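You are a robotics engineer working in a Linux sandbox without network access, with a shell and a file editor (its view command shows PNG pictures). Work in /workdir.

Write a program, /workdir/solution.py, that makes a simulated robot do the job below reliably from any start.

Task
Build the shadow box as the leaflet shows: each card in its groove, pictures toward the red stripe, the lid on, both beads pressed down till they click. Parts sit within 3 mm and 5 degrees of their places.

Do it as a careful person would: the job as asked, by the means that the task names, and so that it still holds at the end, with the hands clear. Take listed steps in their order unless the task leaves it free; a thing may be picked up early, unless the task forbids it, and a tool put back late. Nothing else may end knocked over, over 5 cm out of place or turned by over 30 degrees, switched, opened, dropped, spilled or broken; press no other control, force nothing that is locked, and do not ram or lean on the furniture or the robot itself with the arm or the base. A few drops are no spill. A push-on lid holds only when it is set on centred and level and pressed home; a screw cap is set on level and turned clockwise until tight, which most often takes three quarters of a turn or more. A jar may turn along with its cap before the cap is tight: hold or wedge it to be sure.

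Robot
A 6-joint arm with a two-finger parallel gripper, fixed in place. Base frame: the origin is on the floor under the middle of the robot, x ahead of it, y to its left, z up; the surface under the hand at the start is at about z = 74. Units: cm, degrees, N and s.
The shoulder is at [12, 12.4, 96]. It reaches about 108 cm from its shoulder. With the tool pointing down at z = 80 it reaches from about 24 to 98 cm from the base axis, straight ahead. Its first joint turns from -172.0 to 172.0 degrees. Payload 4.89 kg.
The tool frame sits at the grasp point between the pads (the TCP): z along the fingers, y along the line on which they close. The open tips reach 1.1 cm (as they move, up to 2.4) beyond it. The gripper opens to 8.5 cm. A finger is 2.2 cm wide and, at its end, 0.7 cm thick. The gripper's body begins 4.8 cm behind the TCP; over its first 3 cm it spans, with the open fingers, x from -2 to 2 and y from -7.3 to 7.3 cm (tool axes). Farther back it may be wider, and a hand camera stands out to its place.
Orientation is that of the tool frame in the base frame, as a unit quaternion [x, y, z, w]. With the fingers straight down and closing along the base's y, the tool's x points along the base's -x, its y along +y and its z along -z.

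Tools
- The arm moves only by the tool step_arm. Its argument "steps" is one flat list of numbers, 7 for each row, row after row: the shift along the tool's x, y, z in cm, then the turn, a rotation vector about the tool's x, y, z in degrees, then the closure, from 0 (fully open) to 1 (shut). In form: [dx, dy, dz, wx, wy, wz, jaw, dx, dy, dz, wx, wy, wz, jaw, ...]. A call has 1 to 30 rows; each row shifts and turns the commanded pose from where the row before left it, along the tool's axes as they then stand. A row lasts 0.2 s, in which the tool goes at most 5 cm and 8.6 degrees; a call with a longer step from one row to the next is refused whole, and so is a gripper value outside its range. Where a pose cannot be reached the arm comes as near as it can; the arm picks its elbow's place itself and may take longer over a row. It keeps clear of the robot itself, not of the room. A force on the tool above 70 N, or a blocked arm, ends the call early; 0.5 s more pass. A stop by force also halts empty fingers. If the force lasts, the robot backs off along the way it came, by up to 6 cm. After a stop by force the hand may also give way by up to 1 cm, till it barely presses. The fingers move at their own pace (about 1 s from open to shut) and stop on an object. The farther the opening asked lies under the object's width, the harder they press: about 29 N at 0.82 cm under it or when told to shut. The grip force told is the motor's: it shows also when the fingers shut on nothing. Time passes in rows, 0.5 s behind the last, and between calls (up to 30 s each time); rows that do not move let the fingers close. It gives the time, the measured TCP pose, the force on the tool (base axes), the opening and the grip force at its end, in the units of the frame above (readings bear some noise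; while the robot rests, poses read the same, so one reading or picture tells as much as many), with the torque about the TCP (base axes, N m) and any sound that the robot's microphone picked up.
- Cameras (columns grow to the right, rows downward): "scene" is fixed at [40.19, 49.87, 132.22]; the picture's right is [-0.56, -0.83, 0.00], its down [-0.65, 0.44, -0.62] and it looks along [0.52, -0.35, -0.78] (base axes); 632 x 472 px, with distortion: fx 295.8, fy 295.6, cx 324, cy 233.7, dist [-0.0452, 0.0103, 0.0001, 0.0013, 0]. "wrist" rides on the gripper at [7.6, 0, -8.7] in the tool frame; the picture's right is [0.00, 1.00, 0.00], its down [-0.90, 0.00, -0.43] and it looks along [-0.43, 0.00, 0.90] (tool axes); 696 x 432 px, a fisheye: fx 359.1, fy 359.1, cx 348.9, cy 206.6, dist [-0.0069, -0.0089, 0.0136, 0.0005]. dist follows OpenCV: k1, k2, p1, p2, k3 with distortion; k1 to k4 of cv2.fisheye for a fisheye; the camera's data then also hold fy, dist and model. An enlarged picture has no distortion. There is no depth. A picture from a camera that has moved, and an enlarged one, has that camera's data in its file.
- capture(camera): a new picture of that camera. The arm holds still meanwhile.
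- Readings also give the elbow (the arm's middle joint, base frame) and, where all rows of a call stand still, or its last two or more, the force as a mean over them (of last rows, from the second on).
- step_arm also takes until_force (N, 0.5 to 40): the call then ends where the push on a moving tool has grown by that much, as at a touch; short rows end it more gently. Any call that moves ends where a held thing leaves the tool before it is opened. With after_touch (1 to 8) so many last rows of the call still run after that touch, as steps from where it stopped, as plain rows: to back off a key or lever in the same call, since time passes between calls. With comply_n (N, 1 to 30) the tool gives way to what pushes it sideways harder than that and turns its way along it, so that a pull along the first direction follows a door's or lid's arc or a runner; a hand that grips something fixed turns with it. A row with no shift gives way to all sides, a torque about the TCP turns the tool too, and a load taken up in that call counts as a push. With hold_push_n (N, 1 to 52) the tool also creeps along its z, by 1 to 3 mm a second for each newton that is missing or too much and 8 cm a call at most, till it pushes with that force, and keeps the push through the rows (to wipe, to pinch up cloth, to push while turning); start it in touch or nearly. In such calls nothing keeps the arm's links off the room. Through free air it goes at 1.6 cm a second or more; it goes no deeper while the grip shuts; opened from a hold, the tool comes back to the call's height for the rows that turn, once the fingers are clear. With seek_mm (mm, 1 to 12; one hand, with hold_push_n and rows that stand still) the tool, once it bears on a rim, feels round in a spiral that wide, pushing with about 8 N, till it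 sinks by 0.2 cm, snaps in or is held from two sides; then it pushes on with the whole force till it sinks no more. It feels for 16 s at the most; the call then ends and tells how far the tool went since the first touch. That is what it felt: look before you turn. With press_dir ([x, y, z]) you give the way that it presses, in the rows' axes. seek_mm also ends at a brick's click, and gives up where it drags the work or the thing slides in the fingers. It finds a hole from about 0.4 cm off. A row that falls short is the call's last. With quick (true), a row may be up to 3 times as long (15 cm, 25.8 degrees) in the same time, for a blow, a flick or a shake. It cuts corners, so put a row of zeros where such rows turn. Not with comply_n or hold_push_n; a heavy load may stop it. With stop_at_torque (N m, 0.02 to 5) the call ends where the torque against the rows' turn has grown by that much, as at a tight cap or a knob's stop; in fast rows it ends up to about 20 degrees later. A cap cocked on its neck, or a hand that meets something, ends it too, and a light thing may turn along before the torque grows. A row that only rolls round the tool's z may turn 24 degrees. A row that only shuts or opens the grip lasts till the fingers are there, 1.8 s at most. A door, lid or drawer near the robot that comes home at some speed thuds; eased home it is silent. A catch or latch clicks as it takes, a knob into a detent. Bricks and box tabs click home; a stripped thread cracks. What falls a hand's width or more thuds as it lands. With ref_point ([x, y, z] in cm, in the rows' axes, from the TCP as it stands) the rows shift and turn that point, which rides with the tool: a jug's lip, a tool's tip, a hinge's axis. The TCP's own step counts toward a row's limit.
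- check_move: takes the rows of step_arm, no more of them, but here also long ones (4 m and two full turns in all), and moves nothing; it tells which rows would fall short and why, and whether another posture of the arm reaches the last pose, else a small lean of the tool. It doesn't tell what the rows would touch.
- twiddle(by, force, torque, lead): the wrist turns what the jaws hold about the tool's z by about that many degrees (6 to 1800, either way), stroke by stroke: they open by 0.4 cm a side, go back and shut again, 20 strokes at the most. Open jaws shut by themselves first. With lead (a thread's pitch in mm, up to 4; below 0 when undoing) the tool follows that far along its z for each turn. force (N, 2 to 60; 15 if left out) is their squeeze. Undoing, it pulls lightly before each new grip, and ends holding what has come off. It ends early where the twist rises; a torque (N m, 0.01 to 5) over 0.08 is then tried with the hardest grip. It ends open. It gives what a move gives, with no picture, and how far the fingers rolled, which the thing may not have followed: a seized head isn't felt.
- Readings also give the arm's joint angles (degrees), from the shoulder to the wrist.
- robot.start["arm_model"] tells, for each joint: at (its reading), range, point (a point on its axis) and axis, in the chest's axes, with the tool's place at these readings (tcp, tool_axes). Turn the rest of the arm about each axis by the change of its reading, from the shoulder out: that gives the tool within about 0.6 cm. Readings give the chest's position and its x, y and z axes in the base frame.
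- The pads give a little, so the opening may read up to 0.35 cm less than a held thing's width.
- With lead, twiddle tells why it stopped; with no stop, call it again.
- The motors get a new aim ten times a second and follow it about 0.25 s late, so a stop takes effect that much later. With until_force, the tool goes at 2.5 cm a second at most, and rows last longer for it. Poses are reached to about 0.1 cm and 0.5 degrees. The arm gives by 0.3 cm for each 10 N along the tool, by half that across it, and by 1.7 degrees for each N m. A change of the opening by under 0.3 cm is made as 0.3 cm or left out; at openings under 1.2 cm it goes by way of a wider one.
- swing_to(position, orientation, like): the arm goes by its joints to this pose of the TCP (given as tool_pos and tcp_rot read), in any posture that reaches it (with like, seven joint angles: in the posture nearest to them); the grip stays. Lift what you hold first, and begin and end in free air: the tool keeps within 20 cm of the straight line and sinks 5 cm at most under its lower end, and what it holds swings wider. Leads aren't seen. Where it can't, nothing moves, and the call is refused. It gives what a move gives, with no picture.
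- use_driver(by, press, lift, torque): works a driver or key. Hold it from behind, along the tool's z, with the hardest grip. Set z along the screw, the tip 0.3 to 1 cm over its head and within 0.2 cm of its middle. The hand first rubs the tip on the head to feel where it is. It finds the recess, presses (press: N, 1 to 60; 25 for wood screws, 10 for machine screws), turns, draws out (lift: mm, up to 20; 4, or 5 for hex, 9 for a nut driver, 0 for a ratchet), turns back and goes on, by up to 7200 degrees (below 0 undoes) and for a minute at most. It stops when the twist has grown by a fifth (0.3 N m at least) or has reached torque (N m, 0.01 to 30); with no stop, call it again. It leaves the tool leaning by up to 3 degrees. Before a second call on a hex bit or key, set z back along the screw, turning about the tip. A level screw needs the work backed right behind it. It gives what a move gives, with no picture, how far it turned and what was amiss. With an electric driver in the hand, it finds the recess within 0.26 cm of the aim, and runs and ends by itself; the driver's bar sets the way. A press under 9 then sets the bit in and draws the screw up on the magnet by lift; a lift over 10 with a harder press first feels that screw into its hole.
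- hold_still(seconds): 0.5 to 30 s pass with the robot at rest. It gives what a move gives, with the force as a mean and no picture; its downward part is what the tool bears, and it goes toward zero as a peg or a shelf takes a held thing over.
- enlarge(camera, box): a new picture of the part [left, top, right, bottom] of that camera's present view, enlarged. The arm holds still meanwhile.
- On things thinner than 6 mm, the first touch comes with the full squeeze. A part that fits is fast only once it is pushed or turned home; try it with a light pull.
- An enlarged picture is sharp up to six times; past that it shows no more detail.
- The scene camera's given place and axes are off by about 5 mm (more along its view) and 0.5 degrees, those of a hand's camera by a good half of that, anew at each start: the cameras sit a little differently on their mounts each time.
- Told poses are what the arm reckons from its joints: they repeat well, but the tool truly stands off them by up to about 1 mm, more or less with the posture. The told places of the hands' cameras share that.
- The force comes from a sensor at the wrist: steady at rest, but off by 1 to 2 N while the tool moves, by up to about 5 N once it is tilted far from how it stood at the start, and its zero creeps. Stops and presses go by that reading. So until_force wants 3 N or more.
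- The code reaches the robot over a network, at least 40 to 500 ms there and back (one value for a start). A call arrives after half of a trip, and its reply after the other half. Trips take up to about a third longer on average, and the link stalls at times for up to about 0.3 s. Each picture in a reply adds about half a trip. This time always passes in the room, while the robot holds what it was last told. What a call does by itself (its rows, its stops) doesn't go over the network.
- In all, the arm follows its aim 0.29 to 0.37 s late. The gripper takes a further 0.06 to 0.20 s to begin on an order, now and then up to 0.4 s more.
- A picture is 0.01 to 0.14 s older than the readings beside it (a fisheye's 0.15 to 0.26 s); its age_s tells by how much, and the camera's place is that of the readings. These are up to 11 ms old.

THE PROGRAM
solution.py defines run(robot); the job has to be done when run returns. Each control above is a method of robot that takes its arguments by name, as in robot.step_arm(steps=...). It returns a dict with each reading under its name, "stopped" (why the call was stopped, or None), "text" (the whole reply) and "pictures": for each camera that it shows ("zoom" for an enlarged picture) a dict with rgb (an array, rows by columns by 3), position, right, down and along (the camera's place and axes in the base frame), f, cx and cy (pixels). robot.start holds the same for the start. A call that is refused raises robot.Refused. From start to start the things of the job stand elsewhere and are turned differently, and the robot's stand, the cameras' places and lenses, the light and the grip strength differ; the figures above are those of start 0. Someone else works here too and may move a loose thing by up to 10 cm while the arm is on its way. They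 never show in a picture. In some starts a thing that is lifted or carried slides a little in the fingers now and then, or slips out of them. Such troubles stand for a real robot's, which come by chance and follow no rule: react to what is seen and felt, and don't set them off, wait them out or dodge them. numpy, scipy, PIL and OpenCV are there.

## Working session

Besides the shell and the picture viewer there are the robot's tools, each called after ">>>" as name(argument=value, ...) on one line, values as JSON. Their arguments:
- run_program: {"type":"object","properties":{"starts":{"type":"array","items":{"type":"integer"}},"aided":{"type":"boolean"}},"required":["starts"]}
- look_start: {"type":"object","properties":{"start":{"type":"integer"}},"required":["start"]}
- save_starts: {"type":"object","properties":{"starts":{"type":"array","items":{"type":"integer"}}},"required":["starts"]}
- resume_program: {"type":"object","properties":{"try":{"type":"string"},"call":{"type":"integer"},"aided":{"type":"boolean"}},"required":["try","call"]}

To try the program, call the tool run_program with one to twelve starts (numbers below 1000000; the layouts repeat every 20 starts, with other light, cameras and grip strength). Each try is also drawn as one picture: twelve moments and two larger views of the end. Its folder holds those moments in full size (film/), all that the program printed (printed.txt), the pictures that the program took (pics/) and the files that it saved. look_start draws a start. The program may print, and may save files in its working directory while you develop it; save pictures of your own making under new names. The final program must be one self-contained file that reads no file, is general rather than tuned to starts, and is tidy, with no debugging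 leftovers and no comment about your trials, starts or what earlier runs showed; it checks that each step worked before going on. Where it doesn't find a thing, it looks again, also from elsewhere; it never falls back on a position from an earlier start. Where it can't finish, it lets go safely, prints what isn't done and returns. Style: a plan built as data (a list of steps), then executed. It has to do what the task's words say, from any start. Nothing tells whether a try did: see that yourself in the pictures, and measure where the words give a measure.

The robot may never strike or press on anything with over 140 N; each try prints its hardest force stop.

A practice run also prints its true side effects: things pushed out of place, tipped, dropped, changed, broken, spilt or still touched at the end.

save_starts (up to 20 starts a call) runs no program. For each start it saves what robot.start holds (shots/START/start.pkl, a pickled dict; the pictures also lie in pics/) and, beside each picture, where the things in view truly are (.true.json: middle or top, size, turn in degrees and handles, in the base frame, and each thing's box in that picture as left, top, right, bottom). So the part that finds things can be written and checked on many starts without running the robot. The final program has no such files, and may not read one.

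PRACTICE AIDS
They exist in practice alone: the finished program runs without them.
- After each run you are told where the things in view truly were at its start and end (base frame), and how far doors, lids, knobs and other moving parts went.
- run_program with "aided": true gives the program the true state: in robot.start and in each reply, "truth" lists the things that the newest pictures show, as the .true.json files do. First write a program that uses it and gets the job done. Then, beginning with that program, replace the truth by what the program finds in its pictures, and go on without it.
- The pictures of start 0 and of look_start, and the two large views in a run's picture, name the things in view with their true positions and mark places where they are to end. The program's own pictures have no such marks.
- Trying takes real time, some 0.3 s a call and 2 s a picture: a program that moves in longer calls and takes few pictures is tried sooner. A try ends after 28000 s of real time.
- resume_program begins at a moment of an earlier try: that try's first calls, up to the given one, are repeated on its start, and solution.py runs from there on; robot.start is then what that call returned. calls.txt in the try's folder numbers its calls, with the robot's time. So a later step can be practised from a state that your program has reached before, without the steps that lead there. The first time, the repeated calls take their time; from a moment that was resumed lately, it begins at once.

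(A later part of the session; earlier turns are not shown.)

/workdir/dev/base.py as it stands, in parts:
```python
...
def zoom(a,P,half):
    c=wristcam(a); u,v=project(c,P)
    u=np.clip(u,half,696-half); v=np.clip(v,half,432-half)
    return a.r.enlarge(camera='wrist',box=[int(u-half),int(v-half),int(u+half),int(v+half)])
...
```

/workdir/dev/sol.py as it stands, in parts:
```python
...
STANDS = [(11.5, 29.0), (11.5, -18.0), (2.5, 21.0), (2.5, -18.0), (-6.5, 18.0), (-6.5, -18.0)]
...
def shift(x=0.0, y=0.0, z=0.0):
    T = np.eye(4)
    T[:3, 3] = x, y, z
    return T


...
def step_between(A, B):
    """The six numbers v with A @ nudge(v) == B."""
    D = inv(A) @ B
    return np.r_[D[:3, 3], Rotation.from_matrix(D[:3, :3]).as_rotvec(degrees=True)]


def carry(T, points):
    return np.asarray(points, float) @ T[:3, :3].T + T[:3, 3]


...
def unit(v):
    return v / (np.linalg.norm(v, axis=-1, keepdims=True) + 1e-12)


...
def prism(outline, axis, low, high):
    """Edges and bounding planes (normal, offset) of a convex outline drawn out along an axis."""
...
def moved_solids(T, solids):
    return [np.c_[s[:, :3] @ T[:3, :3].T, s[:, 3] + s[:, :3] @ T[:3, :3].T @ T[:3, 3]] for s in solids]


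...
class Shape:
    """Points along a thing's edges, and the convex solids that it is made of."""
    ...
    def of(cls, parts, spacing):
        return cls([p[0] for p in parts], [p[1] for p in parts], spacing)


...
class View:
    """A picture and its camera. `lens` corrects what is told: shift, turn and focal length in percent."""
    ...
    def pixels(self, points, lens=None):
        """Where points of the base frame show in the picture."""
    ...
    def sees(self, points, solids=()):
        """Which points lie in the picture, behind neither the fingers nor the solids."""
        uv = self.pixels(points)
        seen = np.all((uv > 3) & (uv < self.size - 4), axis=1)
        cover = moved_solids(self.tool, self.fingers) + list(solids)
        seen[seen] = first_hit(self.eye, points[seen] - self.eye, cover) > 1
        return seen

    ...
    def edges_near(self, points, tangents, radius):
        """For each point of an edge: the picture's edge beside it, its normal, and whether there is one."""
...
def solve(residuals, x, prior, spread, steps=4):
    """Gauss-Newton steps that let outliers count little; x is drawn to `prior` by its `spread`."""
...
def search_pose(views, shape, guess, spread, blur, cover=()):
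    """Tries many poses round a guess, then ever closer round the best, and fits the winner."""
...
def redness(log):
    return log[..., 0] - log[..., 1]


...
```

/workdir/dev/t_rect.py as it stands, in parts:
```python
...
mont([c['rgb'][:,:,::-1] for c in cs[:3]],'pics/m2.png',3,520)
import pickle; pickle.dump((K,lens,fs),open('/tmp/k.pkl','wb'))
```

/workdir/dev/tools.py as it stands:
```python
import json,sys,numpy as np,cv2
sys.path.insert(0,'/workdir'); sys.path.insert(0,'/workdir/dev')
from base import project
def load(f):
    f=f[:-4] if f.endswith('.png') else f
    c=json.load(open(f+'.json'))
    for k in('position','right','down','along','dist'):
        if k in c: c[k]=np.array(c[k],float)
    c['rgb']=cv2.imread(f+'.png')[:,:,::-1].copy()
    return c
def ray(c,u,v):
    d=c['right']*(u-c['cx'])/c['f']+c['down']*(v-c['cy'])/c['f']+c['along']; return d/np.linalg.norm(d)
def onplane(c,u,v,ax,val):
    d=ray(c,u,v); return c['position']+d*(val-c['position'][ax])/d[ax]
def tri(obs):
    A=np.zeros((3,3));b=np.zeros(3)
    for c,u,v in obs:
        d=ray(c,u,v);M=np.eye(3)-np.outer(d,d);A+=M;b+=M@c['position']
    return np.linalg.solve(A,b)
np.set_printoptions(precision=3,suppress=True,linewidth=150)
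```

View /workdir/pics/m.png

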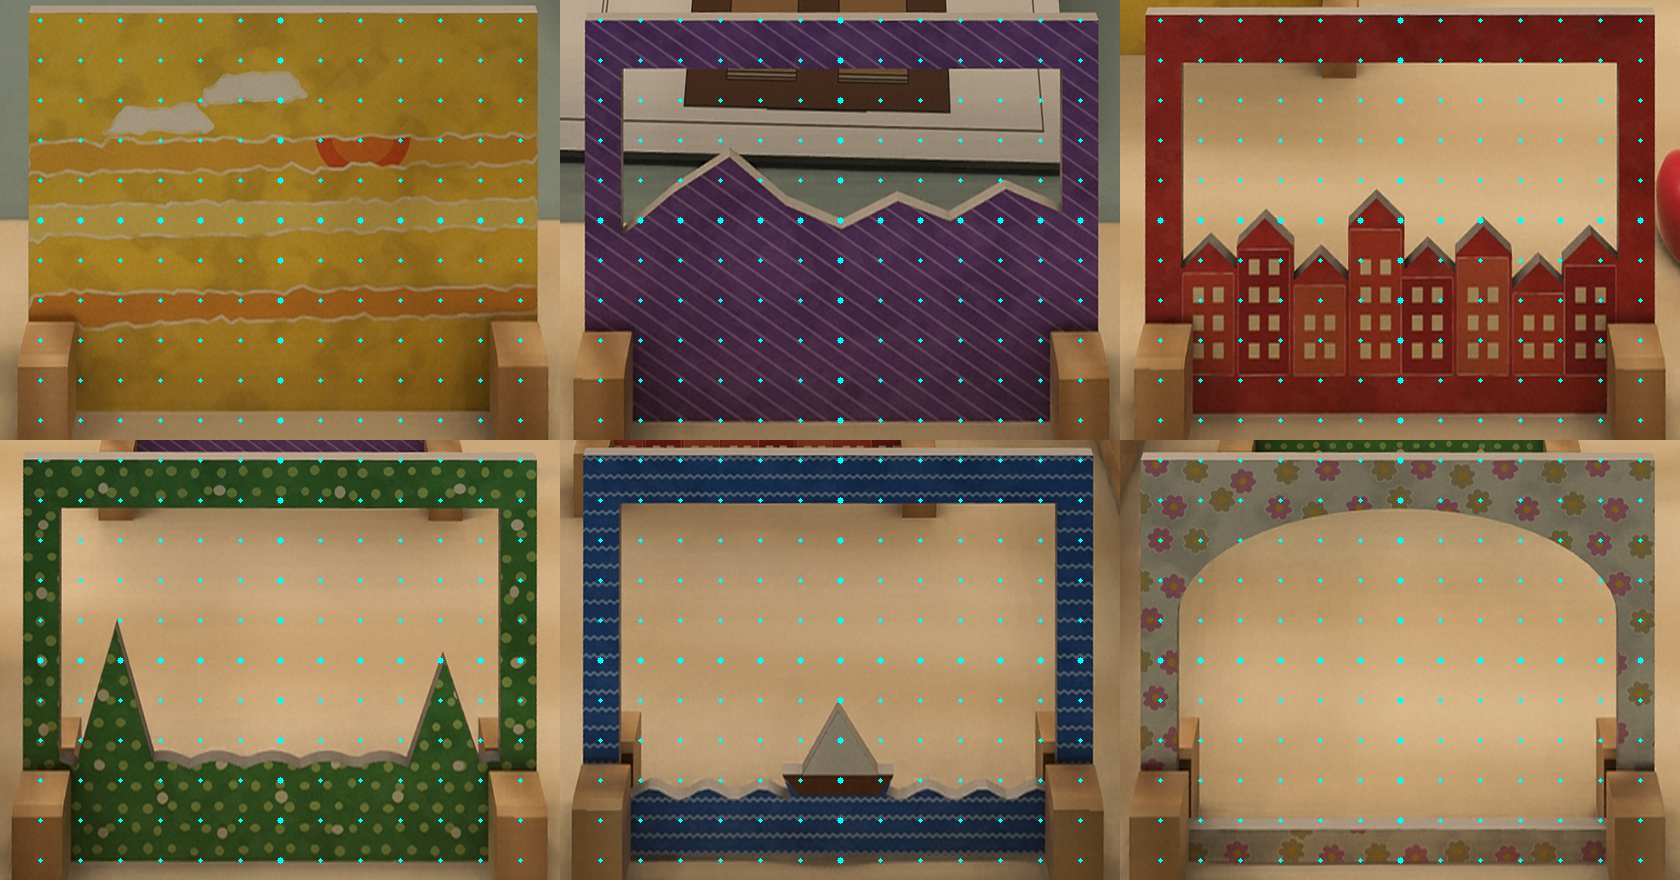

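```bash
cd /workdir && cat > dev/t_blk.py <<'EOF'
from tools import *
from sol import *
import pickle
from scipy.optimize import minimize
K,lens,fs=pickle.load(open('/tmp/k.pkl','rb'))
vs=[View(load(f),None,lens) for f in fs[-4:-1]]
def shape(p):
    y0,y1,w,s,h,c,ch=p
    return Shape.of([prism([(k*s,0),(k*w,0),(k*w,h-ch),(k*(w-c),h),(k*(s+c),h),(k*s,h-ch)],1,y0,y1) for k in(1,-1)],0.1)
p=np.array([5.1,6.3,.9,.13,1.6,.12,.2]); T=K@shift(*STANDS[4])
for h in(1.2,1.4,1.6,1.8,2.0):
    p[4]=h; T1,s=search_pose(vs,shape(p),T,np.array([.15,.15,.05,.1,.1,.1]),0.15); print(h,step_between(T,T1),s)
def pts(x):
    e=np.concatenate([prism([(k*x[3],0),(k*x[2],0),(k*x[2],x[4]-x[6]),(k*(x[2]-x[5]),x[4]),(k*(x[3]+x[5]),x[4]),(k*x[3],x[4]-x[6])],1,x[0],x[1])[0] for k in(1,-1)])
    t=np.linspace(.15,.85,6)[:,None,None]
    return carry(T@shift(*x[7:10]),(e[:,0]*(1-t)+e[:,1]*t).reshape(-1,3)),np.tile(unit(e[:,1]-e[:,0]),(6,1))@T[:3,:3].T
x=np.r_[p,0,0,0]; x[4]=1.6
for rad in(30,20,14,10,7,5,3):
    P,Tn=pts(x); M=[]
    for v in vs:
        seen=v.sees(P,moved_solids(T@shift(*x[7:10]),shape(x[:7]).solids)); uv,n,ok=v.edges_near(P,Tn,rad); M.append((v,uv,n,ok&seen))
    x=solve(lambda x:np.concatenate([((v.pixels(pts(x)[0])-uv)*n).sum(1)[ok] for v,uv,n,ok in M])*3/rad,x,x,[.3]*8+[.001,.05]); print(x)
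# bead profile
for s in(2,5,8):
    import glob
    c=load(sorted(glob.glob(f'runs/005_start{s}/pics/*zoom.png'))[0]); v=View(c)
    m=(redness(v.log)>0.5).astype(np.uint8); cn=max(cv2.findContours(m,0,1)[0],key=len); h=cv2.approxPolyDP(cv2.convexHull(cn),1.0,True)[:,0]
    Q=np.array([onplane(c,*p,2,75.0) for p in h])[:,:2]; d=np.roll(Q,-1,0)-Q; i=np.linalg.norm(d,axis=1).argmax(); e=unit(d[i]); o=Q[i]+d[i]/2
    print(np.round(np.c_[(Q-o)@e,abs((Q-o)@[e[1],-e[0]])],2).tolist())
EOF
python dev/t_blk.py
```

```text
1.2 [ 0.101  0.126  0.011  0.102 -0.108  0.019] 0.2301255230125523
1.4 [ 0.118  0.14   0.074  0.032 -0.116  0.206] 0.2886178861788618
1.6 [ 0.115  0.137  0.086 -0.017  0.016  0.192] 0.32575757575757575
1.8 [ 0.105  0.129  0.088  0.128 -0.012  0.076] 0.31272727272727274
2.0 [ 0.109  0.128  0.153  0.12  -0.009  0.119] 0.2777777777777778
[5.214 6.323 0.918 0.12  1.534 0.028 0.213 0.084 0.    0.007]
[5.227 6.415 0.928 0.115 1.51  0.001 0.23  0.1   0.    0.022]
[ 5.232  6.445  0.933  0.119  1.487 -0.004  0.253  0.1    0.     0.047]
[ 5.232  6.441  0.933  0.12   1.469 -0.007  0.274  0.098  0.     0.067]
[ 5.231  6.438  0.935  0.121  1.458 -0.007  0.285  0.096  0.     0.078]
[ 5.232  6.435  0.936  0.122  1.454 -0.006  0.295  0.095  0.     0.082]
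[ 5.233  6.435  0.94   0.126  1.452 -0.003  0.313  0.095  0.     0.084]
[[-0.71, 0.15], [-0.44, 0.0], [0.44, 0.0], [0.99, 0.21], [1.21, 0.61], [1.24, 0.72], [1.25, 1.01], [1.21, 1.34], [1.09, 1.56], [0.95, 1.76], [0.43, 1.94], [0.32, 1.94], [-0.49, 1.9], [-0.77, 1.72], [-0.79, 1.65], [-0.8, 1.14], [-0.79, 0.66], [-0.75, 0.22]]
[[0.75, 1.73], [0.51, 1.89], [0.41, 1.9], [-0.41, 1.93], [-0.95, 1.74], [-1.19, 1.36], [-1.24, 0.95], [-1.2, 0.61], [-1.0, 0.23], [-0.93, 0.19], [-0.43, 0.0], [0.43, 0.0], [0.73, 0.16], [0.77, 0.43], [0.8, 1.15], [0.8, 1.59], [0.78, 1.7]]
[[0.75, 1.74], [0.51, 1.9], [0.23, 1.93], [-0.41, 1.96], [-0.91, 1.79], [-0.98, 1.75], [-1.21, 1.37], [-1.27, 0.99], [-1.23, 0.63], [-1.0, 0.22], [-0.55, 0.03], [-0.41, 0.0], [0.41, 0.0], [0.72, 0.17], [0.75, 0.26], [0.77, 0.5], [0.8, 1.32], [0.78, 1.68]]
```

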